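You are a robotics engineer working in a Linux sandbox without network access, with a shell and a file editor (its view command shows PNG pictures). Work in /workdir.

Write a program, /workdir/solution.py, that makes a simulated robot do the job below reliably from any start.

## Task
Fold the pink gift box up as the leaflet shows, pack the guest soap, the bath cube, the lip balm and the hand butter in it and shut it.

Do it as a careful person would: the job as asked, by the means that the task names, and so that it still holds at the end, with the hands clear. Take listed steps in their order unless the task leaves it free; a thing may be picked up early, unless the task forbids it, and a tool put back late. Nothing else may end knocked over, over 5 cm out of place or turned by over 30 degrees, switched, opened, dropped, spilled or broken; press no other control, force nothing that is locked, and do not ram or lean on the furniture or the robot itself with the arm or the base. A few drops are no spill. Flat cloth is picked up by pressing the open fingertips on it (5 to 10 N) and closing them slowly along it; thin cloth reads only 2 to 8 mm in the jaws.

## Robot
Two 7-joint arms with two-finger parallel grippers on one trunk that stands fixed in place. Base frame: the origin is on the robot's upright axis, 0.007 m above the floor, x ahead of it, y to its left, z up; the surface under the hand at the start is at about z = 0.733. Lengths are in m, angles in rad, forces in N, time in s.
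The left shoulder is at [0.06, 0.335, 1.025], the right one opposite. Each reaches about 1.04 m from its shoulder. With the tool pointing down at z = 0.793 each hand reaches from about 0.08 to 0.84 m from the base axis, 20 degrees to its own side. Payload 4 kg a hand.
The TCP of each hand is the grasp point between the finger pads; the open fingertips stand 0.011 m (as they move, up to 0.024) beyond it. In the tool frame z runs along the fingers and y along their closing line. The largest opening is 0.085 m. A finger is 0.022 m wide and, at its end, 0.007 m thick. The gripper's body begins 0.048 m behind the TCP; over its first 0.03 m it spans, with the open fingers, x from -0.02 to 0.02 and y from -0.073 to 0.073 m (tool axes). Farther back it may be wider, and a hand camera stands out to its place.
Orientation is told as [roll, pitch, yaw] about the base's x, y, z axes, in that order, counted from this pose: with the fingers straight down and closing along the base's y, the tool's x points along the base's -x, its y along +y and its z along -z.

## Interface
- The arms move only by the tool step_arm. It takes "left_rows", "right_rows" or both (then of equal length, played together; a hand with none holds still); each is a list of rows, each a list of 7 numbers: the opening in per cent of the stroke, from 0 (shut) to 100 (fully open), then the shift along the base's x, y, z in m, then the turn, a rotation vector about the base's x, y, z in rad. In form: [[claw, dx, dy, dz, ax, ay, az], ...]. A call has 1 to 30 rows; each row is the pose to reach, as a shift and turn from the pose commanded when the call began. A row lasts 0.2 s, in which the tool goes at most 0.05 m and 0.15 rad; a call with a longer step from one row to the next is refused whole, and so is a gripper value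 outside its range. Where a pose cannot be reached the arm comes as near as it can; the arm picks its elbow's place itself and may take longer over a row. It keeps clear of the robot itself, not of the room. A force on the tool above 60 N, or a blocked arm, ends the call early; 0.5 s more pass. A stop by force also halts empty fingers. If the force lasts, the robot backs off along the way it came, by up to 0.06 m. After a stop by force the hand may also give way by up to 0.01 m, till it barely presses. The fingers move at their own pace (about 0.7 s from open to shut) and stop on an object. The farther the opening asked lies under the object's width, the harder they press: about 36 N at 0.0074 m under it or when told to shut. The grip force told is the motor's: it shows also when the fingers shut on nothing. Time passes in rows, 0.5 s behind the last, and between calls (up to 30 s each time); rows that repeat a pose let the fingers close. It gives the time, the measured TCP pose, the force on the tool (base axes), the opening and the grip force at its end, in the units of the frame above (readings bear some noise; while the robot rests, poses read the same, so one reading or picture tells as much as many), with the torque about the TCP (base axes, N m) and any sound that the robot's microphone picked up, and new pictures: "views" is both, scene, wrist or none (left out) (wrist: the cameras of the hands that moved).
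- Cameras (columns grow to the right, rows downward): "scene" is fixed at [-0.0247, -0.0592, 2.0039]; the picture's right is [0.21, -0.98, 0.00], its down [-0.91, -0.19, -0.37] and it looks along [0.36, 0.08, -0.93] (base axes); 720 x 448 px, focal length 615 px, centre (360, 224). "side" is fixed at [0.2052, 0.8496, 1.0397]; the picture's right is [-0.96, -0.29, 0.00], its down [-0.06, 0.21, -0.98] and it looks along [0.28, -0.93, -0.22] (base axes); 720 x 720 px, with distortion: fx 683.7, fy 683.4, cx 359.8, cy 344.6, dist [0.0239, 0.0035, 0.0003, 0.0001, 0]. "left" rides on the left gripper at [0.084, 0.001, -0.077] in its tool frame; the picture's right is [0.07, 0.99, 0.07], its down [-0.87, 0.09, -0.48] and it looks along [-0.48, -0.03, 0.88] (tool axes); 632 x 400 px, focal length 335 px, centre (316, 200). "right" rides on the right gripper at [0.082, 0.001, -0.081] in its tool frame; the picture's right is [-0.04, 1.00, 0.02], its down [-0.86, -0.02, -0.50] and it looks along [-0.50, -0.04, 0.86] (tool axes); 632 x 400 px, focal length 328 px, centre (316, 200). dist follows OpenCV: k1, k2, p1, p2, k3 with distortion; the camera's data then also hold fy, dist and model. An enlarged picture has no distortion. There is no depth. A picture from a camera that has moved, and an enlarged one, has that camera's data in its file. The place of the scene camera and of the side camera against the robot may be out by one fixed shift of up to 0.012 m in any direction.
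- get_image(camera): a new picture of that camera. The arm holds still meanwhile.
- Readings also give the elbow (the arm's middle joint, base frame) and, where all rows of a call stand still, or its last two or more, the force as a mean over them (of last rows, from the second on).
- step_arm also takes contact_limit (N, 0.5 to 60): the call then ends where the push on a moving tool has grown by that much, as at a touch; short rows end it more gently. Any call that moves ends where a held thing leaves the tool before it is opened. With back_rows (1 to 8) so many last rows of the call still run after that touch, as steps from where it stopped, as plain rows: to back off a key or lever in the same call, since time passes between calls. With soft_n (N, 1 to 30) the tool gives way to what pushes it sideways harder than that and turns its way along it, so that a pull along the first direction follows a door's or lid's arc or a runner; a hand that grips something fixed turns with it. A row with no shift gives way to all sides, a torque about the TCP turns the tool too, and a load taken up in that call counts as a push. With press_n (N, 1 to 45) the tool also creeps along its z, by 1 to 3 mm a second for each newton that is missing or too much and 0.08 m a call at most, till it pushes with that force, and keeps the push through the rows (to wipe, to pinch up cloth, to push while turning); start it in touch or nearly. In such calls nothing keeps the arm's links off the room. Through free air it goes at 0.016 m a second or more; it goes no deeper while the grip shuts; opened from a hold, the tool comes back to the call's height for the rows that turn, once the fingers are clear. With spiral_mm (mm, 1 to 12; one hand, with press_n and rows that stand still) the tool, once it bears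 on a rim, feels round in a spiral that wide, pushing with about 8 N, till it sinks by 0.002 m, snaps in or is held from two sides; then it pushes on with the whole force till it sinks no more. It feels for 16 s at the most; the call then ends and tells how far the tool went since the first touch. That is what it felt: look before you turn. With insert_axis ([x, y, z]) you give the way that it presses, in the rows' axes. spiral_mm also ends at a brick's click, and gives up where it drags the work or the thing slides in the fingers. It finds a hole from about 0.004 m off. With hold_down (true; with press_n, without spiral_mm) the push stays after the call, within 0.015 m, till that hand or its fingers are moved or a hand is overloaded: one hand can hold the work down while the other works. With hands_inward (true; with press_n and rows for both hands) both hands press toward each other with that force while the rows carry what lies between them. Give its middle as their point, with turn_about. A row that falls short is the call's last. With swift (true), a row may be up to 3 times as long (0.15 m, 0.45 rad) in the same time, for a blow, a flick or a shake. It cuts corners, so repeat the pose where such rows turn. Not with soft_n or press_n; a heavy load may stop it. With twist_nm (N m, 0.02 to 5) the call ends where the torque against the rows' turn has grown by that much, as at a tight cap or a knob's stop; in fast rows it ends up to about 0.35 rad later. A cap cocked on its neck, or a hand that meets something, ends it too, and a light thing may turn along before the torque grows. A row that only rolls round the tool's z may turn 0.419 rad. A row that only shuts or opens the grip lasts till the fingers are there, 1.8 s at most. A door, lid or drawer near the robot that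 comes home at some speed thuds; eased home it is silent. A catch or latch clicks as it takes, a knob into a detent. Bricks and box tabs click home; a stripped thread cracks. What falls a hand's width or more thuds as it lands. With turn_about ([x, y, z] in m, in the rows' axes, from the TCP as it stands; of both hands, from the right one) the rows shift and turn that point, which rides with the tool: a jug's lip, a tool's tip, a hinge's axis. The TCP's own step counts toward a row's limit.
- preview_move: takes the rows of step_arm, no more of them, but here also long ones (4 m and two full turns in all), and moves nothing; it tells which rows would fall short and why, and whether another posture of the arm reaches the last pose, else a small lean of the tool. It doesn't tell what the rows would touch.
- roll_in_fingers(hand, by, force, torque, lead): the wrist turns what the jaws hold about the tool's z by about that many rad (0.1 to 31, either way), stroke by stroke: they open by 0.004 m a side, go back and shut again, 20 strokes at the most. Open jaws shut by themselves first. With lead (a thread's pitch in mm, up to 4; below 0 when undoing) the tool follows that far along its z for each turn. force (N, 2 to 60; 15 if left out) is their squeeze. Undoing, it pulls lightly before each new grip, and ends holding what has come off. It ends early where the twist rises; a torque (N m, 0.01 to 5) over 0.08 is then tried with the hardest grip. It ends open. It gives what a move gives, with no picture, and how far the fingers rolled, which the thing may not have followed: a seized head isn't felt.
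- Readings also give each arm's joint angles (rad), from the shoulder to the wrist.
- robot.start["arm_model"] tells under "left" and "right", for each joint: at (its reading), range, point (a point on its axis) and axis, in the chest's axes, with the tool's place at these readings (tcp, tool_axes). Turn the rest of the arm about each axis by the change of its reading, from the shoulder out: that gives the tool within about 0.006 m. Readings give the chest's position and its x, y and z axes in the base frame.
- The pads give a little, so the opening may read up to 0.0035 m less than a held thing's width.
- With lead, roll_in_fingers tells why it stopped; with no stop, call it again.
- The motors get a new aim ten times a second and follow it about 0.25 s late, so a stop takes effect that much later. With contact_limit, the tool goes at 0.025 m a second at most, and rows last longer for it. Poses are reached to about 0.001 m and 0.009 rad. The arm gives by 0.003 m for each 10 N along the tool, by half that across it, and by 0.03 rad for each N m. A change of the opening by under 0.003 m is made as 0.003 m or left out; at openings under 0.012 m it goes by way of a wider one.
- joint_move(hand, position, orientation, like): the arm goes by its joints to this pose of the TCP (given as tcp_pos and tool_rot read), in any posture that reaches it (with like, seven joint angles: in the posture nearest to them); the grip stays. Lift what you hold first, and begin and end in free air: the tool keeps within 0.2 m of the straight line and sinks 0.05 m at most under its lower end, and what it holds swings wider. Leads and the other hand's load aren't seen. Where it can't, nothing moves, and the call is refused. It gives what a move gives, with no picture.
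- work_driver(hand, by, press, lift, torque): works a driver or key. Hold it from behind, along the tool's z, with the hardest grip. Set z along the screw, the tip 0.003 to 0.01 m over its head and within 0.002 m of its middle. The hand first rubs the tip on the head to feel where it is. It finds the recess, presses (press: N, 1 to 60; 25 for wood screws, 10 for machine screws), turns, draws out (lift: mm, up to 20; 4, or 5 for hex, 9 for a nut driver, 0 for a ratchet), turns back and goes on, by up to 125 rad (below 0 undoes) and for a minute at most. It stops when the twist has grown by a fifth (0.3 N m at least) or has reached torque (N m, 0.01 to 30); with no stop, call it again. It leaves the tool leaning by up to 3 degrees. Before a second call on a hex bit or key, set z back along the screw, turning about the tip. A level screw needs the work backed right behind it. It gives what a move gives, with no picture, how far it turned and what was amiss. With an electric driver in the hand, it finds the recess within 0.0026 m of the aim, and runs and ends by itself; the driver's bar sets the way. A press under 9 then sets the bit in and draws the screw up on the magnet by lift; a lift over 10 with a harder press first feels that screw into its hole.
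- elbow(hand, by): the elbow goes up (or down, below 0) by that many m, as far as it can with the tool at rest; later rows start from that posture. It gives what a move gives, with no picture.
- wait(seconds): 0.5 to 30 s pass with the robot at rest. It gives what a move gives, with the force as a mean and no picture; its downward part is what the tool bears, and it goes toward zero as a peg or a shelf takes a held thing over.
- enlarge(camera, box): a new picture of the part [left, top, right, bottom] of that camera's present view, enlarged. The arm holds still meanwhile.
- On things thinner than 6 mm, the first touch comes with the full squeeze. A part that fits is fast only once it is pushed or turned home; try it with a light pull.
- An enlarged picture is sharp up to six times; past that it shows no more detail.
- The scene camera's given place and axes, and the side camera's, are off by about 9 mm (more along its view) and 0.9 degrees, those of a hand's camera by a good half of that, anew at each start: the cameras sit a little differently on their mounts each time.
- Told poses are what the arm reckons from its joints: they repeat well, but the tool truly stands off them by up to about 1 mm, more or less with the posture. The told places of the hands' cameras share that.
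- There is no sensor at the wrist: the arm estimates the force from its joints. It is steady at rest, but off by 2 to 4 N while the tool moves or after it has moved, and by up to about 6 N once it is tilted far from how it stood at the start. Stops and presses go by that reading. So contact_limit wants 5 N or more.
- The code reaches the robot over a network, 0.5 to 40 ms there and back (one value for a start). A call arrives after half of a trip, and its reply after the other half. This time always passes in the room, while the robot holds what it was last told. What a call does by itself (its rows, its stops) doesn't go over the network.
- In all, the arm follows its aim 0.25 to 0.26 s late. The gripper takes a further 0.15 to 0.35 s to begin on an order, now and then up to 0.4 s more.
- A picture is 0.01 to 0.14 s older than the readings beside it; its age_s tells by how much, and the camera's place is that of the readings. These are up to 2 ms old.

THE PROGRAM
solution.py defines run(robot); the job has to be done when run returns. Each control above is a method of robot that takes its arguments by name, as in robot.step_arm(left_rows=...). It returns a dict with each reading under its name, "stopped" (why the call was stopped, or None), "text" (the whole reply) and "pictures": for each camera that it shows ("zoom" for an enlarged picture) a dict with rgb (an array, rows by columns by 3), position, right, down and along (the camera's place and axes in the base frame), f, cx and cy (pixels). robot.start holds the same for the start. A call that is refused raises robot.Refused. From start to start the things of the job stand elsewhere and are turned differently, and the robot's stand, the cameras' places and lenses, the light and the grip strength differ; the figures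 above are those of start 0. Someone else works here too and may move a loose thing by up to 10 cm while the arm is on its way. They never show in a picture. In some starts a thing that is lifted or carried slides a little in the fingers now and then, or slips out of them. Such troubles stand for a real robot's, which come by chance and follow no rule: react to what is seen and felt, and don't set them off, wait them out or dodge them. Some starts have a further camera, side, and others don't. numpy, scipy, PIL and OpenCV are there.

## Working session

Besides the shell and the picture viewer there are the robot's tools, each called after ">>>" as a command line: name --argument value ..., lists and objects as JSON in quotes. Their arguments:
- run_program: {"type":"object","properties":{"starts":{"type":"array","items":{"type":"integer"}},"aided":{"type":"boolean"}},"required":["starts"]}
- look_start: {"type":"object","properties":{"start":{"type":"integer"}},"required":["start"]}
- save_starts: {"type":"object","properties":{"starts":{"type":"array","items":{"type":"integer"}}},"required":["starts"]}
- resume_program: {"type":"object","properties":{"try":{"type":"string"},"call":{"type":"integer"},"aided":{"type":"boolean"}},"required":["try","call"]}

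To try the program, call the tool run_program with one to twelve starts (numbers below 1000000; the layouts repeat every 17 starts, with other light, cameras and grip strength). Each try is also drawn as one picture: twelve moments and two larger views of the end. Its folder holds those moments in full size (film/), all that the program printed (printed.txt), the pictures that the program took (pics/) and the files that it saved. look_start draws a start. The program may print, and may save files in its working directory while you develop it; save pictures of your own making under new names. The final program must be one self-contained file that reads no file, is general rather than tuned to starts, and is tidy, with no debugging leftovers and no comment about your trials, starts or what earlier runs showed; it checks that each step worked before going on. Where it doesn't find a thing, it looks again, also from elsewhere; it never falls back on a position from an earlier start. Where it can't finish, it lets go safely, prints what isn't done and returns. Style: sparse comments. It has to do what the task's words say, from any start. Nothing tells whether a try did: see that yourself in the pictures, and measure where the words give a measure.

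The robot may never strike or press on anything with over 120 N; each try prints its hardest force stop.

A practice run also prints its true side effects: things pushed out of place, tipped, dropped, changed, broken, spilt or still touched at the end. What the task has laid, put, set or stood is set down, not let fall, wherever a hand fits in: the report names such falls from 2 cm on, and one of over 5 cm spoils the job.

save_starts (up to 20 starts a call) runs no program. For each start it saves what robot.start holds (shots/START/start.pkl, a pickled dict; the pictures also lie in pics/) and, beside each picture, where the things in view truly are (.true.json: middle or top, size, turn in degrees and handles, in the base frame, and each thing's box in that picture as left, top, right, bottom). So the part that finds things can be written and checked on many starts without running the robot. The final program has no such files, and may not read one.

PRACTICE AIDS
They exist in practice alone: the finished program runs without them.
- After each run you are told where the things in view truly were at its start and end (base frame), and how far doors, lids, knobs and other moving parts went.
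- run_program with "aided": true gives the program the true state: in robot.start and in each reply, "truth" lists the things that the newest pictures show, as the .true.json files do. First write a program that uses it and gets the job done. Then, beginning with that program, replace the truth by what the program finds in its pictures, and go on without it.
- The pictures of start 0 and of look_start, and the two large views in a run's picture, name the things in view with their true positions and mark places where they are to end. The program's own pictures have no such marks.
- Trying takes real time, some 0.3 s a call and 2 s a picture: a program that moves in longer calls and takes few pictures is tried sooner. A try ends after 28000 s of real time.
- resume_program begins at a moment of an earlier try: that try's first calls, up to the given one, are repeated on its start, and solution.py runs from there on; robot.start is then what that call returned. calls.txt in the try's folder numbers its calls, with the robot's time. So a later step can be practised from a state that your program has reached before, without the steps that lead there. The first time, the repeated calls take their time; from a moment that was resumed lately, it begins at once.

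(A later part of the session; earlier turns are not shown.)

```bash
cd /workdir/dev; sed -n 400,740p c_job.py; cat d_dev.py; cat mk.sh fin.sh sm.py
```

```text
        self.look({hand + ' outer wall': 42})
        check(self.box[hand + ' outer wall'] > 25, f'the finger did not get under the {hand} side')

    def crease_side(self, hand):
        self.lift_side(hand)
        self.go(hand, *self.sweep(hand, 45, 93, 0), *self.sweep(hand, 85, 30, 0), step=15)
        self.stand_back(hand, self.finger(hand, (220, 70), 35, 0), self.finger(hand, (220, 130), 35, 0))
        self.box.update({hand + ' wall top': 1., hand + ' inner wall': 1.})
        self.look({hand + ' outer wall': 38})

    def jaws(self, hand, z, gap, out):
        """The aim with the outer pad against the side wall."""
        return self.at(hand, 93, -6, z + 37, out, gap=gap, point=(gap / 2, 0, 37))

    def roll_side(self, hand):
        """Rolls the side over the ears and draws its inner wall up to the slots."""
        self.lift_side(hand)
        self.go(hand, *self.sweep(hand, 45, 88, 32), step=15)
        over = ((105, 41, 36), (120, 39, 30), (140, 37, 24), (160, 34, 16), (184, 32, 10))
        self.go(hand, *[self.finger(hand, vec(87, 59.4) + polar(r, a), out, 34) for a, r, out in over], step=10)
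        self.arms.wait(6)
        self.go(hand, self.finger(hand, (54, 40), 3, 34), self.finger(hand, (54, 26), 0, 34),
                self.jaws(hand, 14, 37, -8), step=7)
        self.arms.clicks = 0
        for gap, out in ((30, -6.5), (24, -4.5), (18, -2), (13, 0)):
            self.go(hand, self.jaws(hand, 15, gap, out), hold=2)
        self.seat_tabs(hand)
        self.box.update({f'{hand} {name}': 90. for name in (*SIDE_CREASES, 'front ear', 'back ear')})
        check(self.arms.clicks >= 2, f'the {hand} tabs did not click into their slots')

    def seat_tabs(self, hand):
        for gap, out in ((9, 0), (5, -2), (0, -3)):
            self.go(hand, self.jaws(hand, 14, gap, out), hold=5)
            self.go(hand, self.jaws(hand, 7, gap, out), step=3)
            if self.arms.clicks >= 2:
                break
        self.go(hand, self.at(hand, 87, -6, 12, gap=30), hold=3)
        self.go(hand, self.at(hand, 87, -6, 75, gap=30))
        self.go(hand, self.at(hand, 87, -6, 73, 15, point=(5, 0, 0)), hold=2)
        self.go(hand, self.at(hand, 87, -6, 52, 15, point=(5, 0, 0)), step=5)

    def hold_box(self, hand):
        """Lays the fingers on top of a finished side, clear of the lid's way."""
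        self.go(hand, self.at(hand, 120, -15, 110, 70, 0, 90), self.at(hand, 87.5, -15, 80, 80, 0, 90), hold=1)
        self.go(hand, self.at(hand, 87.5, -15, 59.5, 80, 0, 90), step=4)
        self.look()

    def lock_right_side(self):
        self.pinch_front_wall('left')
        self.roll_side('right')

    def lock_left_side(self):
        self.let_front_wall_go()
        if self.tip('right')[2] > 80:
            self.pinch_front_wall('right')
        self.roll_side('left')

    def fold(self):
        self.place_blank()
        self.attempt(self.trim_cameras)
        self.attempt(self.raise_front_wall, creases=('floor', 'front wall', 'back wall'))
        self.attempt(self.raise_back_wall, creases=('back wall',))
        for hand in ('right', 'left'):
            self.attempt(self.fold_ears, hand, creases=('back wall', hand + ' front ear', hand + ' back ear'))
        self.attempt(self.right_back_wall, 'left', creases=('back wall',))
        self.attempt(self.crease_side, 'left', creases=('left outer wall',))
        self.attempt(self.lock_right_side, creases=['right ' + name for name in SIDE_CREASES])
        self.attempt(self.lock_left_side, creases=['left ' + name for name in SIDE_CREASES])
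        self.let_front_wall_go()
        self.both(**{h: [self.shifted(h, z=50), self.lookout(h)] for h in SIDE})
        self.look({hand + ' outer wall': 90 for hand in SIDE})
        check(min(self.box[hand + ' outer wall'] for hand in SIDE) > 80, 'a side has sprung open')

    def overlook(self, place):
        """Takes the right hand's camera straight over this place on the table."""
        leans = [(lean, yaw) for lean in (29, 20, 10) for yaw in (-90, -60, -120)]
        aims = [np.r_[vec(*place, self.box['z'] + 230) - rot(z=yaw) @ rot(y=lean) @ vec(-84, 0, 91),
                      polar(lean, yaw), yaw, 85] for lean, yaw in leans]
        aim = max(aims, key=lambda other: min(25, reach_margin('right', other)))
        now = self.arms.aim['right']
        self.arms.move({'right': [raised(now, max(0, aim[2] - 50 - now[2])), aim]})

    def loose(self, name, view):
        """Where the view shows this gift outside the box, the likeliest place first."""
        return [spot for spot in spot_gifts(view, name, self.box['z'])
                if (spot.is_round == GIFTS[name].is_round or spot.off_hue < 9) and not self.inside(spot)
                and 180 < spot.place[0] < 760 and np.linalg.norm(spot.place - self.origin[:2]) < 620]

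    def inside(self, spot):
        return (abs(self.in_box_frame(vec(*spot.place, 0))[:2]) < (82, 52)).all()

    def find_gift(self, name):
        """Looks down on the gift, first where the tray stands and then elsewhere; gives its footprint and the view."""
        for x, y in ((350, 0), (230, -30), (330, 120), (470, 0)):
            place = self.at('right', x, y, 0)[:2]
            for _ in range(3):
                self.overlook(place)
                view, = self.views('right')
                spots = self.loose(name, view)
                if spots and np.linalg.norm(spots[0].place - view.eye[:2]) < 50:
                    return spots[0], view
                spots = spots or self.loose(name, *self.views('scene'))
                if not spots or self.in_box_frame(vec(*spots[0].place, 0))[0] < 100:
                    break
                place = spots[0].place
        raise Failed(f'the {name} was not found')

    def best_grip(self, name, spot, view, tried):
        """The grip with most room for the fingers, the hand and the arm, shunning the yaws that were `tried`."""
        others = [other.outline for kind in GIFTS for other in spot_gifts(view, kind, self.box['z'])
                  if np.linalg.norm(other.place - spot.place) > 20]

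        def ease(grip):
            yaw, half = grip.aim[5], grip.aim[6] / 2
            fingers = [spot.place + polar(x, yaw) + polar(s * (half + y), yaw + 90)
                       for x, y, s in product((-13, 0, 11), (0, 13), (-1, 1))]
            room = [-cv2.pointPolygonTest(outline, point.tolist(), True) for point in fingers for outline in others]
            x, y, _ = self.in_box_frame([(*(spot.place + polar(r, yaw + a)), 0) for r, a in HAND_BULK]).T
            over_box = ((abs(x) < np.where(y > 20, 135, 100)) & (-65 < y) & (y < 90)).any()
            return (4 * min([5, *room]) + min(25, reach_margin('right', grip.aim)) - .03 * abs(yaw + 80)
                    - 10 * grip.crosswise - 40 * over_box - 9 * sum(abs(wrap(yaw - old, 180)) < 30 for old in tried))

        grips, is_round = [], GIFTS[name].is_round
        heading = np.degrees(np.arctan2(*(spot.place - SHOULDER['right'][:2])[::-1]))
        for turn in range(-360, 360, 15 if is_round else 90):
            yaw, width = spot.yaw + turn, spot.width if turn % 180 and not is_round else spot.length
            if -165 < yaw + heading < 42:
                aim = np.r_[spot.place, self.box['z'] + 11, polar(-14, yaw), yaw, min(85, width + 14)]
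                grips.append(SimpleNamespace(aim=aim, width=width, crosswise=spot.length > 1.25 * width))
        return max(grips, key=ease)

    def grasp(self, grip):
        self.go('right', raised(grip.aim, 24), step=25)
        self.arms.move({'right': grip.aim}, step=5, contact_limit=8)
        if self.arms.measured('right')[2] < grip.aim[2] + 5:
            for squeeze in (3, 6, 9):
                self.go('right', self.shifted('right', gap=grip.width - squeeze), hold=4)
                if self.arms.reading['right_gripper_force'] > 14:
                    return True
        self.go('right', self.shifted('right', z=3, gap=grip.aim[6]), hold=3)
        return False

    def pick(self, name):
        last, tried = np.inf, []
        for _ in range(7):
            spot, view = self.find_gift(name)
            grip = self.best_grip(name, spot, view, tried)
            self.hover('right', raised(grip.aim, 120), raised(grip.aim, 46))
            places = [last] + [other.place for other in spot_gifts(*self.views('right'), name, self.box['z'])]
            last = spot.place
            if min(np.linalg.norm(place - spot.place) for place in places) > 5:
                continue
            if not self.grasp(grip):
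                tried.append(grip.aim[5])
            elif grip.crosswise:
                self.set_aside()
                tried = []
            else:
                return
        raise Failed(f'the {name} could not be gripped')

    def set_aside(self):
        """Sets a gift that could only be gripped crosswise down beside the box, where its ends are free."""
        width, gap = self.arms.gap('right'), self.arms.aim['right'][6]
        aim = self.at('right', 212, -10, self.tip('right')[2] - TRAY_FLOOR, -14, 0, 90, gap)
        self.hover('right', self.shifted('right', z=35), raised(aim, 40), raised(aim, 18), step=35, carrying=True)
        self.arms.move({'right': aim}, step=4, contact_limit=8)
        self.go('right', self.shifted('right', gap=width + 14), hold=3)

    def put(self, name):
        """Carries the gripped gift low over the side wall and sets it down at its place in the box."""
        x, y = GIFTS[name].place
        width, gap = self.arms.gap('right'), self.arms.aim['right'][6]
        lowest = self.tip('right')[2] - TRAY_FLOOR + CARD + .09 * width

        def over_place(z):
            return self.at('right', x, y, lowest + z, -10 * np.sign(x), -14, 0, gap)

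        beside = [self.at('right', x, -12, z, 0, -14, 0, gap) for x, z in ((160, 56), (135, 96))]
        self.hover('right', self.shifted('right', z=40), *beside, over_place(80), step=35, carrying=True)
        self.go('right', over_place(26), step=15, carrying=True)
        check(self.arms.grips('right'), f'the {name} slipped out of the fingers')
        self.arms.move({'right': over_place(0)}, step=4, contact_limit=8)
        self.go('right', self.shifted('right', gap=width + 7), hold=3)
        self.go('right', self.shifted('right', x=-4 * np.sign(x), y=-3, z=22), step=10)

    def packed(self, name):
        """Looks into the box, from two sides if need be, whether the gift lies in it."""
        for x, y in ((0, 0), (GIFTS[name].place[0], 15)):
            self.go('right', self.at('right', x, y, 110, 0, -14, 0, 60))
            spots = [spot for view in self.views(*SIDE) for spot in spot_gifts(view, name, self.box['z'])]
            found = any(map(self.inside, spots))
            if found:
                break
        self.stand_back('right', self.at('right', 120, -30, 150, 20, -14, 0, 60))
        self.look()
        return found

    def pack(self, name):
        for _ in range(4):
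            try:
                self.pick(name)
                self.put(name)
            except Failed:
                self.set_down()
                self.let_go()
                self.look()
                self.go('right', self.at('right', 120, -30, 150, 20, -14, 0, 60))
            if self.packed(name):
                return
        raise Failed(f'the {name} did not get into the box')

    def set_down(self):
        """Lowers a gift that is still gripped till it rests on something."""
        if self.arms.grips('right') and self.arms.gap('right') > 12:
            self.arms.move({'right': self.shifted('right', z=8 - self.tip('right')[2])}, step=5, contact_limit=8)

    def on_lid(self, lid, flap, along, off=0.):
        """y and z of the place `along` the tuck flap from its crease and `off` its middle, outward."""
        turn = self.box['back wall'] + lid
        hinge = vec(54, 1.5) + polar(58, self.box['back wall'])
        return hinge + polar(104.3, turn) + polar(along, turn + flap) + polar(off, turn + flap - 90)

    def slide_box(self):
        """Slides the packed box to where the right arm has room to tuck the lid in."""
        self.pinch_front_wall('left', 38)
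        goal = {**self.box, 'x': 445., 'y': np.clip(110, self.box['y'] - 120, self.box['y']), 'yaw': -90.}
        way = [self.at('left', 40, -54, z, 28, 0, 90, box=goal) for z in (38, 36)]
        self.go('left', self.shifted('left', z=2), *way, step=12)
        self.box = goal
        self.look()

    def limber_right_arm(self):
        """Brings the arm back into its best posture, well away from the box."""
        away = self.at('right', 330, -10, 270, 45, 0, 90, 60, box=self.squared())
        self.arms.move({'right': away})
        with suppress(Failed):
            self.arms.unwind('right', away)
        self.stand_back('right')

    def fold_tuck_flap(self, goal=125):
        def grip(flap, gap, x=58):
            return self.at('right', x, *self.on_lid(2, flap, 36), 90, 0, 358 - self.box['back wall'] - flap, gap)

        self.pinch_front_wall('left', 38)
        now = self.box['tuck flap']
        self.hover('right', self.at('right', 170, 20, 200, 55, 0, 230, 40), grip(now, 40, 150))
        self.go('right', grip(now, 40), step=25)
        self.go('right', grip(now, 6), hold=4)
        self.go('right', *[grip(a, 6) for a in span(now, goal, 8)])
        self.arms.wait(6)
        self.go('right', *[grip(a, 6) for a in span(goal, 68, 8)])
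        self.go('right', grip(68, 20), hold=2)
        self.go('right', grip(68, 20, 160), self.lookout('right'), self.side_view('right', 200))
        self.look({'tuck flap': 67})
        self.stand_back('right')
        check(self.box['tuck flap'] > 45, 'the tuck flap does not stay folded')

    def fold_wing(self, hand, gap=12):
        def fork(angle):
            x, y = vec(79.5, 57) + polar(41, -angle)
            back = np.interp(angle, (30, 60, 90), (13, 6.5, 0))
            return self.at(hand, x, y, 110, 60, 0, 90, 56, point=(-11, -28 - back, 0))

        self.pinch_front_wall(OTHER[hand], 38)
        self.go(hand, self.at(hand, 160, 110, 130, 60, 0, 90, 56), fork(-20))
        self.go(hand, *[fork(a) for a in span(-20, 135, 12)], step=15)
        self.go(hand, self.at(hand, 50, 59, 110, 60, 0, 90, gap, point=(-11, gap / 2, 0)), hold=3, step=5)
        self.arms.wait(6)
        self.go(hand, fork(135), hold=2)
        self.go(hand, fork(110), fork(85), self.at(hand, 150, 40, 130, 60, 0, 90, 56), step=15)
        self.stand_back(hand)
        self.look({hand + ' lid wing': 94})
        check(self.box[hand + ' lid wing'] > 82, f'the {hand} wing of the lid does not stay folded')

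    def lower_lid(self):
        def behind(lid):
            off = finger_standoff(1, self.box['back wall'] + lid + 8)
            return self.at('right', 10, *self.on_lid(lid, 0, -20, off), 28, 8, 90, point=(11, 0, 0))

        self.go('right', self.at('right', 130, 100, 180, 35, 5, 90), behind(-12))
        self.go('right', *[behind(a) for a in (*span(-12, 54, 10), *span(46, 14, 8))], step=15)
        self.stand_back('right', self.shifted('right', z=40))
        self.look({'lid': 21})

    def on_corner(self, lid, flap, above=0.):
        """The right hand's aim with one fingertip on the lid and the other on the tuck flap."""
        front, rear = self.on_lid(lid, flap, 27, 1.5), self.on_lid(lid, 0, -22, 1.5)
        y, z = rear - front
        middle = (front + rear) / 2 + polar(above, 65 + lid)
        out = np.interp(lid, (31, 56), (30, 12))
        return self.at('right', -10, *middle, out, -np.degrees(np.arctan2(z, y)), 90, np.hypot(y, z), point=(8, 0, 0))

    def tuck_lid_in(self, flap=113):
        lids = np.maximum((31, 45, 56), min(self.box['lid'] + 2, 60))
        beside = self.on_corner(lids[0], 45, 35) + vec(0, -60, 15, 0, 0, 0, 0)
        self.hover('right', beside, self.on_corner(lids[0], 45, 30))
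        self.go('right', *map(self.on_corner, lids, (65, 90, flap)), step=5)
        self.go('right', *[self.on_corner(a, flap) for a in span(lids[-1], 71, 3)])
        self.go('right', self.on_corner(75, 80), self.on_corner(80, 30), step=3)
        self.go('right', self.on_corner(84, 0), self.on_corner(94, 0), step=3)
        self.arms.wait(8)
        self.go('right', self.on_corner(84, 0), step=2)
        self.stand_back('right', self.shifted('right', z=70))

    def close_lid(self):
        self.let_front_wall_go()
        self.limber_right_arm()
        self.hold_box('left')
        if self.box['lid'] < 15:
            self.lower_lid()
        self.tuck_lid_in()
        self.stand_back('left', self.shifted('left', x=5, z=30))
        self.both(**{h: self.side_view(h, 130) for h in SIDE})
        self.box['tuck flap'] = 88.
        self.look({'lid': 90})
        check(self.box['lid'] > 78, 'the lid does not stay shut')

    def shut(self):
        self.attempt(self.slide_box)
        self.attempt(self.fold_tuck_flap, creases=('lid', 'tuck flap'))
        for hand in ('right', 'left'):
            self.attempt(self.fold_wing, hand, creases=('lid', hand + ' lid wing'))
        self.attempt(self.close_lid, creases=('lid', 'tuck flap'))

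    def run(self):
        steps = [('folding the box', self.fold), *[(f'packing the {name}', partial(self.pack, name)) for name in GIFTS],
                 ('shutting the box', self.shut)]
        for i, (_, step) in enumerate(steps):
            try:
                step()
            except Failed as trouble:
                with suppress(Failed):
                    self.set_down()
                    self.let_go()
                print(f'Not done: {", ".join(what for what, _ in steps[i:])} ({trouble}).')
                return
        print('The box is folded, packed and shut.')

import sys,json,pickle,time
def fm(v): return '['+' '.join('%.0f'%x for x in v)+']'
def short(n): return ''.join('G' if w=='wing' else w[0] for w in n.split())
def caller():
    f=sys._getframe(2)
    while f.f_code.co_name in ('go','both','press','stand_back','hover','move','wait','views','look','log','<genexpr>'): f=f.f_back
    return f
class Dev(Job):
    def __init__(s,robot):
        Job.__init__(s,robot); s.T={}; s.shown={}; s.note(robot.start); s.sim=type(robot).__name__=='Sim'; s.nd=0
        st=min(globals().get('STATES',[]),key=lambda q:abs(q['t']-robot.start['t']),default=None)
        if st:
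            s.box=st['box']; s.shown=st['shown']; s.pincher=st['pincher']; s.arms.aim={h:vec(*a) for h,a in st['aim'].items()}; s.trims={h:vec(*a) for h,a in st['trims'].items()}
            s.T={**st['T'],**s.T}
        mv,wt=s.arms.move,s.arms.wait
        def move(ways,*a,**k): r=mv(ways,*a,**k); s.log(ways,r); return r
        def wait(t): wt(t); s.log({})
        s.arms.move,s.arms.wait=move,wait
        def init(e,text): Exception.__init__(e,text); o=(s.arms.reading['t'],'FAILED',[f.name for f in __import__('traceback').extract_stack()[-5:-1] if f.name not in ('check','go','both')],text[:110]); s.say(*o); s.sim or print(*o)
        Failed.__init__=init
    def note(s,r):
        for t in r.get('truth') or []: s.T[t['name'].replace('pink gift box ','')]=t
    def off(s):
        b=s.T['pink gift box']; return np.r_[s.in_box_frame(vec(*b['centre'])*1000)-(0,0,1.5),b['yaw']-s.box['yaw'],b['tilt']]
    def log(s,hs,stop=None):
        r=s.arms.reading; s.note(r); B=rot(z=s.box['yaw']).T; o=[]; f=caller()
        for h in hs:
            w=np.reshape(hs[h],(-1,7))[-1]; m=s.arms.measured(h); e=B@(m-w)[:3]; F=B@s.arms.force(h); ea=(m-w)[3:6]
            if abs(e).max()>3.2 or abs(F).max()>6.5: o.append(f'{h[0].upper()}e{fm(e)}F{fm(F)}')
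            if abs(ea).max()>2.5: o.append(f'{h[0].upper()}rot{fm(ea)}')
            if abs(s.arms.gap(h)-w[6])>4.7: o.append(f'{h[0].upper()}gap{s.arms.gap(h):.1f}')
            if not stop and (w!=s.arms.aim[h]).any(): o.append('SYNC')
        if 'pink gift box' in s.T and abs(s.off()).max()>2.5: o.append('box'+fm(s.off()))
        for n,t in s.T.items():
            if 'now' in t and abs(t['now']-s.shown.get(n,0))>1.4: s.shown[n]=t['now']; o.append('%s=%.0f'%(short(n),t['now']))
        if s.sim:
            o.append('| '+' '.join('%s:%.0f'%kv for kv in s.robot.cont.items() if kv[1]>.15)); s.robot.cont={}
            if s.robot.film: s.robot.snap('%s %d'%(r['t'],f.f_lineno),**s.robot.view)
        o+=[l[:190] for l in r['text'].split('\n') if l and not l.startswith(('t:','left_','right_','chest','left joints allow','right joints allow'))]
        if s.arms.clicks!=getattr(s,'cl',0): s.cl=s.arms.clicks; o.append('clicks=%d'%s.cl)
        if o: s.say(r['t'],f.f_code.co_name[-9:],*o)
        s.state(f)
    def state(s,f):
        r=s.arms.reading
        if not s.sim: open('states.txt','a').write(json.dumps(dict(t=r['t'],fn=f.f_code.co_name,q={h:r[h+'_joint angles'] for h in SIDE},el={h:r[h+'_elbow'] for h in SIDE},box=s.box,pincher=s.pincher,trims={h:list(a) for h,a in s.trims.items()},shown=s.shown,aim={h:list(a) for h,a in s.arms.aim.items()},T={n:{k:v for k,v in t.items() if k in ('centre','yaw','tilt','now','size','foot_top_z')} for n,t in s.T.items()}),default=float)+'\n')
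    def say(s,*o): print(*o,file=None if s.sim else open('log.txt','a'))
    def views(s,*cams):
        V=s.V=Job.views(s,*cams); s.nd+=1
        P={v.camera:dict(v.picture,rgb=cv2.imencode('.png',np.asarray(v.picture['rgb'],np.uint8))[1]) for v in V}
        pickle.dump(dict(fn=caller().f_code.co_name,P=P,r={k:v for k,v in s.arms.reading.items() if k not in ('pictures','arm_model','truth')},a=getattr(s,'folded',None),T=dict(s.T),box=dict(s.box),trims=s.trims,aim=dict(s.arms.aim)),open('d%03d.pkl'%s.nd,'wb'))
        return V
    def look(s,folded=None):
        if s.sim:
            b=s.T['pink gift box']
            if b['tilt']<3: s.box.update(x=b['centre'][0]*1000,y=b['centre'][1]*1000,yaw=b['yaw'])
            s.box.update({n:s.T[n]['now'] for n in PANELS if n in s.T}); s.box['floor']=b['tilt']*('floor' in (folded or {})); return 0
        s.folded=folded or {}; m=Job.look(s,folded); s.folded=None; f=caller(); s.state(f)
        s.say(s.arms.reading['t'],'LOOK d%d'%s.nd,f.f_code.co_name[-9:],'moved %.0f match %.2f'%(m,match(s.V,s.box)),*['%s~%.0f'%(short(n),s.box[n]) for n in PANELS if n in (folded or {}) or n in s.T and abs(s.T[n]['now']-s.box[n])>5],*(['err',s.off().round(1).tolist()] if 'pink gift box' in s.T and abs(s.off()).max()>1.6 else []))
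        return m
    def push_blank(s,goal):
        p=lambda b:fm([b[k] for k in ('x','y','z','yaw')]); a=p(s.box); Job.push_blank(s,goal); s.say('DRAG',a,'goal',p(goal),'now',p(s.box),*([s.off().round(1)] if s.T else []))
    def best_grip(s,name,spot,view,tried):
        g=Job.best_grip(s,name,spot,view,tried); s.say('GIFT d%d'%s.nd,name,fm(spot.place),'%.0fx%.0f'%(spot.length,spot.width),'yaw %.0f reach %.0f'%(g.aim[5],reach_margin('right',g.aim)),'CROSS'*int(g.crosswise),*([fm(vec(*s.T[name]['centre'][:2])*1000-spot.place),s.T[name]['size']] if name in s.T else [])); return g
    def packed(s,name):
        r=Job.packed(s,name); s.say('PACKED',name,r,*([fm(s.in_box_frame(vec(*s.T[name]['centre'])*1000))] if name in s.T else [])); return r
class Dropper(Dev):
    dropped=()
    def put(s,name):
        if name in s.dropped: return Dev.put(s,name)
        k=int(abs(s.robot.start['left_tcp_pos'][0])*1e4); x=(150,118,60,100,135)[(k+len(s.dropped))%5]; s.dropped+=(name,); gap=s.arms.aim['right'][6]
        way=[s.at('right',a,-12,z,0,-14,0,gap) for a,z in ((160,56),(135,96),(x,np.interp(x,(135,160),(96,56)))) if a>=x]
        s.go('right',s.shifted('right',z=40),*way,step=35); s.go('right',s.shifted('right',gap=gap+12),hold=3); s.go('right',s.shifted('right',gap=gap),hold=3)
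        s.say('DROP',name,x); raise Failed('dropped')
#!/bin/bash
# mk.sh 'body of run' [TRY CALL]
cd /workdir/dev; { cat a_base.py; [ -f b_eyes.py ] && cat b_eyes.py; cat c_job.py d_dev.py; python3 st.py "${@:2}"; echo; echo "def run(robot):"; echo "$1" | sed 's/^/    /'; } > ../solution.py; python3 -m py_compile ../solution.py
#!/bin/bash
cd /workdir/dev; { cat a_base.py b_eyes.py c_job.py; printf '\n\ndef run(robot):\n    Job(robot).run()\n'; } > ${1:-../solution.py}; python3 -m py_compile ${1:-../solution.py}
import sys,glob,re,numpy as np,collections
for r in sorted(glob.glob(f'../runs/{sys.argv[1]}*')):
    o=[]; F=collections.defaultdict(float); mm=1
    for l in open(r+'/log.txt'):
        w=l.split()
        for m in re.findall(r'F\[(.*?)\]',l): F[w[1]]=max(F[w[1]],np.linalg.norm(np.array(m.split(),float)))
        if 'FAILED' in l: o.append(w[0]+' FAIL '+l.split(']')[-1].strip()[:50])
        elif 'out of reach' in l: o.append(f'{w[0]} {w[1]} OOR')
        elif 'left the tool' in l: o.append(f'{w[0]} {w[1]} LEFT')
        elif 'stopped' in l and w[1] not in ('touch',): o.append(f'{w[0]} {w[1]} stop')
        elif 'SYNC' in l: o.append(f'{w[0]} {w[1]} SYNC')
        if 'heard' in l and 'thud' in l: o.append(f'{w[0]} {w[1]} THUD')
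        if w[1]=='LOOK':
            m=float(w[7]); mv=float(w[5]); e=re.search(r'err \[(.*)\]',l); e=np.abs(np.array(e[1].split(','),float)) if e else np.zeros(5)
            if m<.7 or mv>9 or max(e[0],e[1],e[3])>2.5: o.append(f'{w[0]} {w[2]} {w[3]} mv{mv:.0f} m{m} e{e[:2].max():.0f}')
        if w[0]=='PACKED' and 'False' in l: o.append(l.strip())
    print(r[8:],'; '.join(o),'|',' '.join(f'{k}:{v:.0f}' for k,v in F.items() if v>36))
```

```bash
cd /workdir/dev; ./fin.sh; mkdir -p bak; cp a_base.py b_eyes.py c_job.py d_dev.py bak/; wc ../solution.py; tail -5 ../solution.py
```

```text
 1280  7824 64842 ../solution.py
        print('The box is folded, packed and shut.')


def run(robot):
    Job(robot).run()
```

>>> run_program --starts '[300,301,302,303,304,305,306,307,308,309]'

```text
start 300: the program ran to its end; ended at 744 s after 484 calls; force stops 0; side effects: none; picture: runs/049_start300/film.png
truly, at the start (base frame, m): pink gift box middle [0.363, 0.053, 0.746], turned -114.0 degrees; guest soap middle [0.418, -0.242, 0.758], turned 14.0 degrees; pink gift box inside top [0.367, 0.052, 0.748], turned -114.0 degrees; bath cube middle [0.334, -0.319, 0.76], turned -86.0 degrees; lip balm middle [0.327, -0.251, 0.757], turned -80.0 degrees; hand butter middle [0.424, -0.306, 0.758], turned -80.0 degrees; pink gift box left lid wing middle [0.555, 0.077, 0.746], turned to 0.0 degrees (shut 90.0, open 0.0); pink gift box lid middle [0.513, -0.014, 0.746], turned to -0.0 degrees (shut 90.0, open 0.0); pink gift box left back ear middle [0.483, 0.121, 0.746], turned to 0.0 degrees (shut 90.0, open 0.0); pink gift box back wall middle [0.439, 0.019, 0.746], turned to -0.0 degrees (shut 90.0, open 0.0); pink gift box tuck flap middle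 [0.584, -0.046, 0.746], turned to -0.0 degrees (shut 90.0, open 0.0); leaflet middle [0.793, -0.036, 0.877], turned -90.0 degrees; pink gift box left outer wall middle [0.413, 0.163, 0.746], turned to -0.0 degrees (shut 90.0, open 0.0); gift tray middle [0.375, -0.277, 0.75], turned -80.0 degrees; pink gift box right lid wing middle [0.473, -0.106, 0.746], turned to 0.0 degrees (shut 90.0, open 0.0); pink gift box left wall top middle [0.426, 0.192, 0.746], turned to 0.0 degrees (shut 90.0, open 0.0)
truly, at the end (base frame, m): pink gift box middle [0.452, 0.066, 0.746], turned -89.0 degrees; guest soap middle [0.475, 0.032, 0.757], turned 90.0 degrees; pink gift box inside top [0.456, 0.066, 0.748], turned -89.0 degrees; bath cube middle [0.428, 0.028, 0.76], turned 0.0 degrees; lip balm middle [0.432, 0.107, 0.756], turned 0.0 degrees; hand butter middle [0.474, 0.108, 0.758], turned 0.0 degrees; pink gift box left wall top middle [0.45, 0.153, 0.804], turned to 92.9 degrees (shut 90.0, open 0.0); pink gift box right wall top middle [0.454, -0.022, 0.804], turned to 92.7 degrees (shut 90.0, open 0.0); pink gift box left outer wall middle [0.45, 0.157, 0.775], turned to 89.5 degrees (shut 90.0, open 0.0); pink gift box right outer wall middle [0.454, -0.025, 0.775], turned to 89.5 degrees (shut 90.0, open 0.0); pink gift box left front ear middle [0.42, 0.153, 0.774], turned to 89.5 degrees (shut 90.0, open 0.0); pink gift box left inner wall middle [0.45, 0.149, 0.775], turned to 86.4 degrees (shut 90.0, open 0.0); pink gift box left lid wing middle [0.451, 0.143, 0.781], turned to 94.7 degrees (shut 90.0, open 0.0); pink gift box right front ear middle [0.424, -0.023, 0.774], turned to 89.5 degrees (shut 90.0, open 0.0); pink gift box right inner wall middle [0.454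, -0.018, 0.775], turned to 86.6 degrees (shut 90.0, open 0.0); pink gift box right lid wing middle [0.455, -0.012, 0.781], turned to 93.9 degrees (shut 90.0, open 0.0)
truly, parts that move: pink gift box left lid wing turns from 90 (shut) to 0 (open) degrees: 0 at the start, 0 to 160.9 on the way, 94.7 at the end; pink gift box lid turns from 90 (shut) to 0 (open) degrees: -0 at the start, -1.7 to 91.5 on the way, 91.4 at the end; pink gift box left back ear turns from 90 (shut) to 0 (open) degrees: 0 at the start, -42.1 to 156.7 on the way, 89.5 at the end; pink gift box back wall turns from 90 (shut) to 0 (open) degrees: -0 at the start, -0 to 151.6 on the way, 91 at the end; pink gift box tuck flap turns from 90 (shut) to 0 (open) degrees: -0 at the start, -0 to 122.1 on the way, 88.1 at the end; pink gift box left outer wall turns from 90 (shut) to 0 (open) degrees: -0 at the start, -0.1 to 90.5 on the way, 89.5 at the end; pink gift box right lid wing turns from 90 (shut) to 0 (open) degrees: 0 at the start, -16.1 to 162.8 on the way, 93.9 at the end; pink gift box left wall top turns from 90 (shut) to 0 (open) degrees: 0 at the start, 0 to 94.3 on the way, 92.9 at the end
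The box is folded, packed and shut.

start 301: the program ran to its end; ended at 717 s after 474 calls; force stops 0; side effects: none; picture: runs/049_start301/film.png
truly, at the start (base frame, m): pink gift box middle [0.413, 0.28, 0.743], turned -69.0 degrees; guest soap middle [0.505, -0.035, 0.756], turned 12.0 degrees; pink gift box inside top [0.416, 0.281, 0.744], turned -69.0 degrees; bath cube middle [0.416, -0.112, 0.757], turned -88.0 degrees; lip balm middle [0.411, -0.042, 0.755], turned -82.0 degrees; hand butter middle [0.509, -0.1, 0.757], turned -82.0 degrees; pink gift box left lid wing middle [0.532, 0.432, 0.743], turned to 0.0 degrees (shut 90.0, open 0.0); pink gift box lid middle [0.567, 0.338, 0.743], turned to -0.0 degrees (shut 90.0, open 0.0); pink gift box left back ear middle [0.45, 0.412, 0.743], turned to 0.0 degrees (shut 90.0, open 0.0); pink gift box back wall middle [0.49, 0.309, 0.743], turned to -0.0 degrees (shut 90.0, open 0.0); pink gift box tuck flap middle [0.639, 0.365, 0.743], turned to -0.0 degrees (shut 90.0, open 0.0); pink gift box left outer wall middle [0.37, 0.392, 0.743], turned to -0.0 degrees (shut 90.0, open 0.0); pink gift box right lid wing middle [0.603, 0.244, 0.743], turned to 0.0 degrees (shut 90.0, open 0.0); gift tray middle [0.46, -0.07, 0.748], turned -82.0 degrees; pink gift box left wall top middle [0.359, 0.422, 0.743], turned to 0.0 degrees (shut 90.0, open 0.0); pink gift box right back ear middle [0.528, 0.204, 0.743], turned to 0.0 degrees (shut 90.0, open 0.0)
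truly, at the end (base frame, m): pink gift box middle [0.446, 0.142, 0.743], turned -89.0 degrees; guest soap middle [0.469, 0.11, 0.755], turned 90.0 degrees; pink gift box inside top [0.45, 0.142, 0.744], turned -89.0 degrees; bath cube middle [0.425, 0.105, 0.756], turned 0.0 degrees; lip balm middle [0.427, 0.179, 0.754], turned 1.0 degrees; hand butter middle [0.468, 0.179, 0.756], turned -2.0 degrees; pink gift box left wall top middle [0.444, 0.23, 0.801], turned to 88.2 degrees (shut 90.0, open 0.0); pink gift box right wall top middle [0.448, 0.054, 0.801], turned to 87.7 degrees (shut 90.0, open 0.0); gift tray middle [0.46, -0.07, 0.748], turned -82.0 degrees; pink gift box left outer wall middle [0.444, 0.233, 0.772], turned to 89.5 degrees (shut 90.0, open 0.0); pink gift box right outer wall middle [0.449, 0.051, 0.772], turned to 89.5 degrees (shut 90.0, open 0.0); pink gift box left front ear middle [0.414, 0.229, 0.771], turned to 89.5 degrees (shut 90.0, open 0.0); pink gift box left inner wall middle [0.445, 0.226, 0.773], turned to 91.1 degrees (shut 90.0, open 0.0); pink gift box left lid wing middle [0.445, 0.219, 0.778], turned to 95.2 degrees (shut 90.0, open 0.0); pink gift box right inner wall middle [0.448, 0.058, 0.773], turned to 91.6 degrees (shut 90.0, open 0.0); pink gift box right front ear middle [0.418, 0.054, 0.771], turned to 89.5 degrees (shut 90.0, open 0.0)
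truly, parts that move: pink gift box left lid wing turns from 90 (shut) to 0 (open) degrees: 0 at the start, 0 to 161.4 on the way, 95.2 at the end; pink gift box lid turns from 90 (shut) to 0 (open) degrees: -0 at the start, -1.4 to 91.4 on the way, 91.3 at the end; pink gift box left back ear turns from 90 (shut) to 0 (open) degrees: 0 at the start, -29.4 to 157.6 on the way, 89.5 at the end; pink gift box back wall turns from 90 (shut) to 0 (open) degrees: -0 at the start, -0 to 149.5 on the way, 91.1 at the end; pink gift box tuck flap turns from 90 (shut) to 0 (open) degrees: -0 at the start, -0 to 123.2 on the way, 88.3 at the end; pink gift box left outer wall turns from 90 (shut) to 0 (open) degrees: -0 at the start, -0.1 to 90.4 on the way, 89.5 at the end; pink gift box right lid wing turns from 90 (shut) to 0 (open) degrees: 0 at the start, -12.6 to 162.3 on the way, 93.8 at the end; pink gift box left wall top turns from 90 (shut) to 0 (open) degrees: 0 at the start, 0 to 98.2 on the way, 88.2 at the end
The box is folded, packed and shut.

start 302: the program ran to its end; ended at 679 s after 448 calls; force stops 0; side effects: none; picture: runs/049_start302/film.png
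truly, at the start (base frame, m): pink gift box middle [0.422, 0.133, 0.746], turned -91.0 degrees; guest soap middle [0.498, -0.161, 0.758], turned 14.0 degrees; pink gift box inside top [0.426, 0.133, 0.748], turned -91.0 degrees; bath cube middle [0.424, -0.238, 0.759], turned 98.0 degrees; lip balm middle [0.403, -0.172, 0.757], turned -80.0 degrees; hand butter middle [0.504, -0.222, 0.759], turned -80.0 degrees; pink gift box back wall middle [0.505, 0.131, 0.746], turned to -0.0 degrees (shut 90.0, open 0.0); pink gift box lid middle [0.586, 0.129, 0.746], turned to -0.0 degrees (shut 90.0, open 0.0); pink gift box left back ear middle [0.506, 0.242, 0.746], turned to 0.0 degrees (shut 90.0, open 0.0); pink gift box left lid wing middle [0.589, 0.23, 0.746], turned to 0.0 degrees (shut 90.0, open 0.0); pink gift box right back ear middle [0.501, 0.02, 0.746], turned to 0.0 degrees (shut 90.0, open 0.0); gift tray middle [0.453, -0.196, 0.751], turned -80.0 degrees; pink gift box right lid wing middle [0.584, 0.028, 0.746], turned to 0.0 degrees (shut 90.0, open 0.0); pink gift box tuck flap middle [0.664, 0.127, 0.746], turned to -0.0 degrees (shut 90.0, open 0.0); pink gift box left outer wall middle [0.424, 0.253, 0.746], turned to -0.0 degrees (shut 90.0, open 0.0); pink gift box left wall top middle [0.425, 0.285, 0.746], turned to 0.0 degrees (shut 90.0, open 0.0)
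truly, at the end (base frame, m): pink gift box middle [0.45, 0.109, 0.746], turned -89.0 degrees; guest soap middle [0.472, 0.077, 0.757], turned 89.0 degrees; pink gift box inside top [0.454, 0.109, 0.748], turned -89.0 degrees; bath cube middle [0.428, 0.072, 0.758], turned -180.0 degrees; lip balm middle [0.428, 0.146, 0.756], turned 8.0 degrees; hand butter middle [0.472, 0.147, 0.758], turned 9.0 degrees; pink gift box right wall top middle [0.451, 0.021, 0.804], turned to 90.0 degrees (shut 90.0, open 0.0); pink gift box left wall top middle [0.448, 0.197, 0.804], turned to 92.9 degrees (shut 90.0, open 0.0); pink gift box right outer wall middle [0.451, 0.018, 0.776], turned to 89.5 degrees (shut 90.0, open 0.0); pink gift box left outer wall middle [0.448, 0.2, 0.776], turned to 89.5 degrees (shut 90.0, open 0.0); pink gift box right front ear middle [0.42, 0.021, 0.774], turned to 89.5 degrees (shut 90.0, open 0.0); pink gift box left front ear middle [0.418, 0.196, 0.774], turned to 89.5 degrees (shut 90.0, open 0.0); pink gift box right inner wall middle [0.451, 0.025, 0.776], turned to 89.3 degrees (shut 90.0, open 0.0); pink gift box left inner wall middle [0.449, 0.193, 0.775], turned to 86.4 degrees (shut 90.0, open 0.0); pink gift box right lid wing middle [0.451, 0.031, 0.781], turned to 94.2 degrees (shut 90.0, open 0.0); pink gift box left lid wing middle [0.449, 0.187, 0.781], turned to 94.8 degrees (shut 90.0, open 0.0)
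truly, parts that move: pink gift box back wall turns from 90 (shut) to 0 (open) degrees: -0 at the start, -0 to 149.8 on the way, 91.1 at the end; pink gift box lid turns from 90 (shut) to 0 (open) degrees: -0 at the start, -1.5 to 91.4 on the way, 91.3 at the end; pink gift box left back ear turns from 90 (shut) to 0 (open) degrees: 0 at the start, -32 to 153.9 on the way, 89.5 at the end; pink gift box left lid wing turns from 90 (shut) to 0 (open) degrees: 0 at the start, 0 to 160.4 on the way, 94.8 at the end; pink gift box right back ear turns from 90 (shut) to 0 (open) degrees: 0 at the start, -32 to 154.1 on the way, 89.5 at the end; pink gift box right lid wing turns from 90 (shut) to 0 (open) degrees: 0 at the start, -13.5 to 161.9 on the way, 94.2 at the end; pink gift box tuck flap turns from 90 (shut) to 0 (open) degrees: -0 at the start, -0 to 121.6 on the way, 88.3 at the end; pink gift box left outer wall turns from 90 (shut) to 0 (open) degrees: -0 at the start, -0.1 to 90.4 on the way, 89.5 at the end
The box is folded, packed and shut.

start 303: the program ran to its end; ended at 690 s after 462 calls; force stops 0; side effects: none; picture: runs/049_start303/film.png
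truly, at the start (base frame, m): pink gift box middle [0.316, 0.218, 0.748], turned -101.0 degrees; guest soap middle [0.425, -0.152, 0.76], turned -16.0 degrees; pink gift box inside top [0.32, 0.217, 0.75], turned -101.0 degrees; bath cube middle [0.307, -0.173, 0.761], turned -116.0 degrees; lip balm middle [0.334, -0.113, 0.76], turned -110.0 degrees; hand butter middle [0.399, -0.209, 0.761], turned -110.0 degrees; pink gift box left lid wing middle [0.497, 0.285, 0.748], turned to 0.0 degrees (shut 90.0, open 0.0); pink gift box lid middle [0.477, 0.186, 0.748], turned to -0.0 degrees (shut 90.0, open 0.0); pink gift box left back ear middle [0.418, 0.311, 0.748], turned to 0.0 degrees (shut 90.0, open 0.0); pink gift box back wall middle [0.398, 0.202, 0.748], turned to -0.0 degrees (shut 90.0, open 0.0); pink gift box tuck flap middle [0.554, 0.171, 0.748], turned to -0.0 degrees (shut 90.0, open 0.0); gift tray middle [0.367, -0.16, 0.753], turned -110.0 degrees; pink gift box left outer wall middle [0.339, 0.336, 0.748], turned to -0.0 degrees (shut 90.0, open 0.0); pink gift box right lid wing middle [0.458, 0.087, 0.748], turned to 0.0 degrees (shut 90.0, open 0.0); pink gift box left wall top middle [0.346, 0.368, 0.748], turned to 0.0 degrees (shut 90.0, open 0.0); pink gift box left inner wall middle [0.352, 0.399, 0.748], turned to 0.0 degrees (shut 90.0, open 0.0)
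truly, at the end (base frame, m): pink gift box middle [0.449, 0.109, 0.748], turned -89.0 degrees; guest soap middle [0.471, 0.077, 0.759], turned 90.0 degrees; pink gift box inside top [0.453, 0.109, 0.75], turned -89.0 degrees; bath cube middle [0.429, 0.073, 0.76], turned 0.0 degrees; lip balm middle [0.429, 0.145, 0.759], turned -26.0 degrees; hand butter middle [0.471, 0.145, 0.76], turned -27.0 degrees; pink gift box left wall top middle [0.448, 0.197, 0.807], turned to 81.4 degrees (shut 90.0, open 0.0); pink gift box right wall top middle [0.45, 0.021, 0.806], turned to 92.8 degrees (shut 90.0, open 0.0); pink gift box left outer wall middle [0.448, 0.2, 0.778], turned to 89.6 degrees (shut 90.0, open 0.0); pink gift box right outer wall middle [0.45, 0.018, 0.778], turned to 89.5 degrees (shut 90.0, open 0.0); pink gift box left inner wall middle [0.448, 0.193, 0.779], turned to 97.8 degrees (shut 90.0, open 0.0); pink gift box left front ear middle [0.417, 0.196, 0.776], turned to 89.5 degrees (shut 90.0, open 0.0); pink gift box right front ear middle [0.419, 0.021, 0.776], turned to 89.5 degrees (shut 90.0, open 0.0); pink gift box right inner wall middle [0.45, 0.025, 0.777], turned to 86.5 degrees (shut 90.0, open 0.0); pink gift box left lid wing middle [0.449, 0.187, 0.783], turned to 95.0 degrees (shut 90.0, open 0.0); pink gift box right lid wing middle [0.451, 0.032, 0.783], turned to 95.8 degrees (shut 90.0, open 0.0)
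truly, parts that move: pink gift box left lid wing turns from 90 (shut) to 0 (open) degrees: 0 at the start, 0 to 160.4 on the way, 95 at the end; pink gift box lid turns from 90 (shut) to 0 (open) degrees: -0 at the start, -1.8 to 91.4 on the way, 91.3 at the end; pink gift box left back ear turns from 90 (shut) to 0 (open) degrees: 0 at the start, -42.6 to 155.8 on the way, 90 at the end; pink gift box back wall turns from 90 (shut) to 0 (open) degrees: -0 at the start, -0 to 152.3 on the way, 91.1 at the end; pink gift box tuck flap turns from 90 (shut) to 0 (open) degrees: -0 at the start, -0 to 120.6 on the way, 88.2 at the end; pink gift box left outer wall turns from 90 (shut) to 0 (open) degrees: -0 at the start, -0.1 to 90.4 on the way, 89.6 at the end; pink gift box right lid wing turns from 90 (shut) to 0 (open) degrees: 0 at the start, -15.7 to 162.4 on the way, 95.8 at the end; pink gift box left wall top turns from 90 (shut) to 0 (open) degrees: 0 at the start, 0 to 98 on the way, 81.4 at the end
The box is folded, packed and shut.

start 304: the program ran to its end; ended at 666 s after 451 calls; force stops 0; side effects: none; picture: runs/049_start304/film.png
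truly, at the start (base frame, m): pink gift box middle [0.441, 0.157, 0.751], turned -76.0 degrees; guest soap middle [0.461, -0.172, 0.764], turned 10.0 degrees; pink gift box inside top [0.445, 0.158, 0.752], turned -76.0 degrees; bath cube middle [0.446, -0.248, 0.764], turned -78.0 degrees; lip balm middle [0.373, -0.176, 0.763], turned -84.0 degrees; hand butter middle [0.359, -0.238, 0.764], turned 82.0 degrees; pink gift box right outer wall middle [0.47, 0.041, 0.751], turned to -0.0 degrees (shut 90.0, open 0.0); pink gift box right wall top middle [0.477, 0.009, 0.751], turned to 0.0 degrees (shut 90.0, open 0.0); pink gift box right front ear middle [0.388, 0.03, 0.751], turned to -0.0 degrees (shut 90.0, open 0.0); pink gift box right back ear middle [0.547, 0.069, 0.751], turned to 0.0 degrees (shut 90.0, open 0.0); pink gift box front wall middle [0.36, 0.137, 0.751], turned to 0.0 degrees (shut 90.0, open 0.0); pink gift box right inner wall middle [0.485, -0.021, 0.751], turned to 0.0 degrees (shut 90.0, open 0.0); gift tray middle [0.418, -0.204, 0.756], turned -84.0 degrees; pink gift box back wall middle [0.521, 0.177, 0.751], turned to -0.0 degrees (shut 90.0, open 0.0); pink gift box right lid wing middle [0.625, 0.099, 0.751], turned to 0.0 degrees (shut 90.0, open 0.0); pink gift box lid middle [0.6, 0.197, 0.751], turned to -0.0 degrees (shut 90.0, open 0.0)
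truly, at the end (base frame, m): pink gift box middle [0.447, 0.109, 0.751], turned -90.0 degrees; guest soap middle [0.473, 0.074, 0.762], turned 90.0 degrees; pink gift box inside top [0.451, 0.109, 0.752], turned -90.0 degrees; bath cube middle [0.426, 0.069, 0.763], turned -1.0 degrees; lip balm middle [0.429, 0.142, 0.762], turned 5.0 degrees; hand butter middle [0.471, 0.146, 0.763], turned 171.0 degrees; pink gift box right wall top middle [0.448, 0.021, 0.809], turned to 90.4 degrees (shut 90.0, open 0.0); pink gift box left wall top middle [0.447, 0.197, 0.809], turned to 92.8 degrees (shut 90.0, open 0.0); pink gift box right outer wall middle [0.448, 0.018, 0.78], turned to 89.5 degrees (shut 90.0, open 0.0); pink gift box left outer wall middle [0.447, 0.2, 0.78], turned to 89.5 degrees (shut 90.0, open 0.0); pink gift box right front ear middle [0.417, 0.021, 0.779], turned to 89.5 degrees (shut 90.0, open 0.0); pink gift box right inner wall middle [0.448, 0.025, 0.78], turned to 88.9 degrees (shut 90.0, open 0.0); pink gift box right lid wing middle [0.449, 0.03, 0.785], turned to 91.7 degrees (shut 90.0, open 0.0); pink gift box left front ear middle [0.416, 0.196, 0.779], turned to 89.5 degrees (shut 90.0, open 0.0); pink gift box left inner wall middle [0.447, 0.193, 0.78], turned to 86.5 degrees (shut 90.0, open 0.0); pink gift box left lid wing middle [0.447, 0.187, 0.786], turned to 94.7 degrees (shut 90.0, open 0.0)
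truly, parts that move: pink gift box right outer wall turns from 90 (shut) to 0 (open) degrees: -0 at the start, -0 to 90.6 on the way, 89.5 at the end; pink gift box right wall top turns from 90 (shut) to 0 (open) degrees: 0 at the start, 0 to 97.9 on the way, 90.4 at the end; pink gift box right front ear turns from 90 (shut) to 0 (open) degrees: -0 at the start, -29.4 to 157.3 on the way, 89.5 at the end; pink gift box right back ear turns from 90 (shut) to 0 (open) degrees: 0 at the start, -52 to 156.2 on the way, 89.5 at the end; pink gift box front wall turns from 90 (shut) to 0 (open) degrees: 0 at the start, 0 to 147.2 on the way, 89.3 at the end; pink gift box right inner wall turns from 90 (shut) to 0 (open) degrees: 0 at the start, -0.2 to 103.4 on the way, 88.9 at the end; pink gift box back wall turns from 90 (shut) to 0 (open) degrees: -0 at the start, -0 to 155.2 on the way, 91.1 at the end; pink gift box right lid wing turns from 90 (shut) to 0 (open) degrees: 0 at the start, -16.1 to 162.7 on the way, 91.7 at the end
The box is folded, packed and shut.

start 305: the program ran to its end; ended at 87 s after 59 calls; force stops 0; side effects: none; picture: runs/049_start305/film.png
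truly, at the start (base frame, m): pink gift box middle [0.409, 0.134, 0.74], turned -137.0 degrees; guest soap middle [0.45, -0.234, 0.752], turned -4.0 degrees; pink gift box inside top [0.411, 0.131, 0.741], turned -137.0 degrees; bath cube middle [0.337, -0.277, 0.754], turned -104.0 degrees; lip balm middle [0.351, -0.215, 0.752], turned -98.0 degrees; hand butter middle [0.437, -0.292, 0.754], turned -98.0 degrees; pink gift box back wall middle [0.465, 0.073, 0.74], turned to -0.0 degrees (shut 90.0, open 0.0); pink gift box lid middle [0.521, 0.014, 0.74], turned to -0.0 degrees (shut 90.0, open 0.0); pink gift box left back ear middle [0.546, 0.15, 0.74], turned to 0.0 degrees (shut 90.0, open 0.0); pink gift box right back ear middle [0.383, -0.001, 0.74], turned to 0.0 degrees (shut 90.0, open 0.0); pink gift box left outer wall middle [0.496, 0.216, 0.74], turned to -0.0 degrees (shut 90.0, open 0.0); pink gift box right outer wall middle [0.321, 0.052, 0.74], turned to -0.0 degrees (shut 90.0, open 0.0); pink gift box front wall middle [0.352, 0.195, 0.74], turned to 0.0 degrees (shut 90.0, open 0.0); pink gift box left lid wing middle [0.595, 0.082, 0.74], turned to 0.0 degrees (shut 90.0, open 0.0); pink gift box right lid wing middle [0.448, -0.055, 0.74], turned to 0.0 degrees (shut 90.0, open 0.0); gift tray middle [0.394, -0.253, 0.745], turned -98.0 degrees
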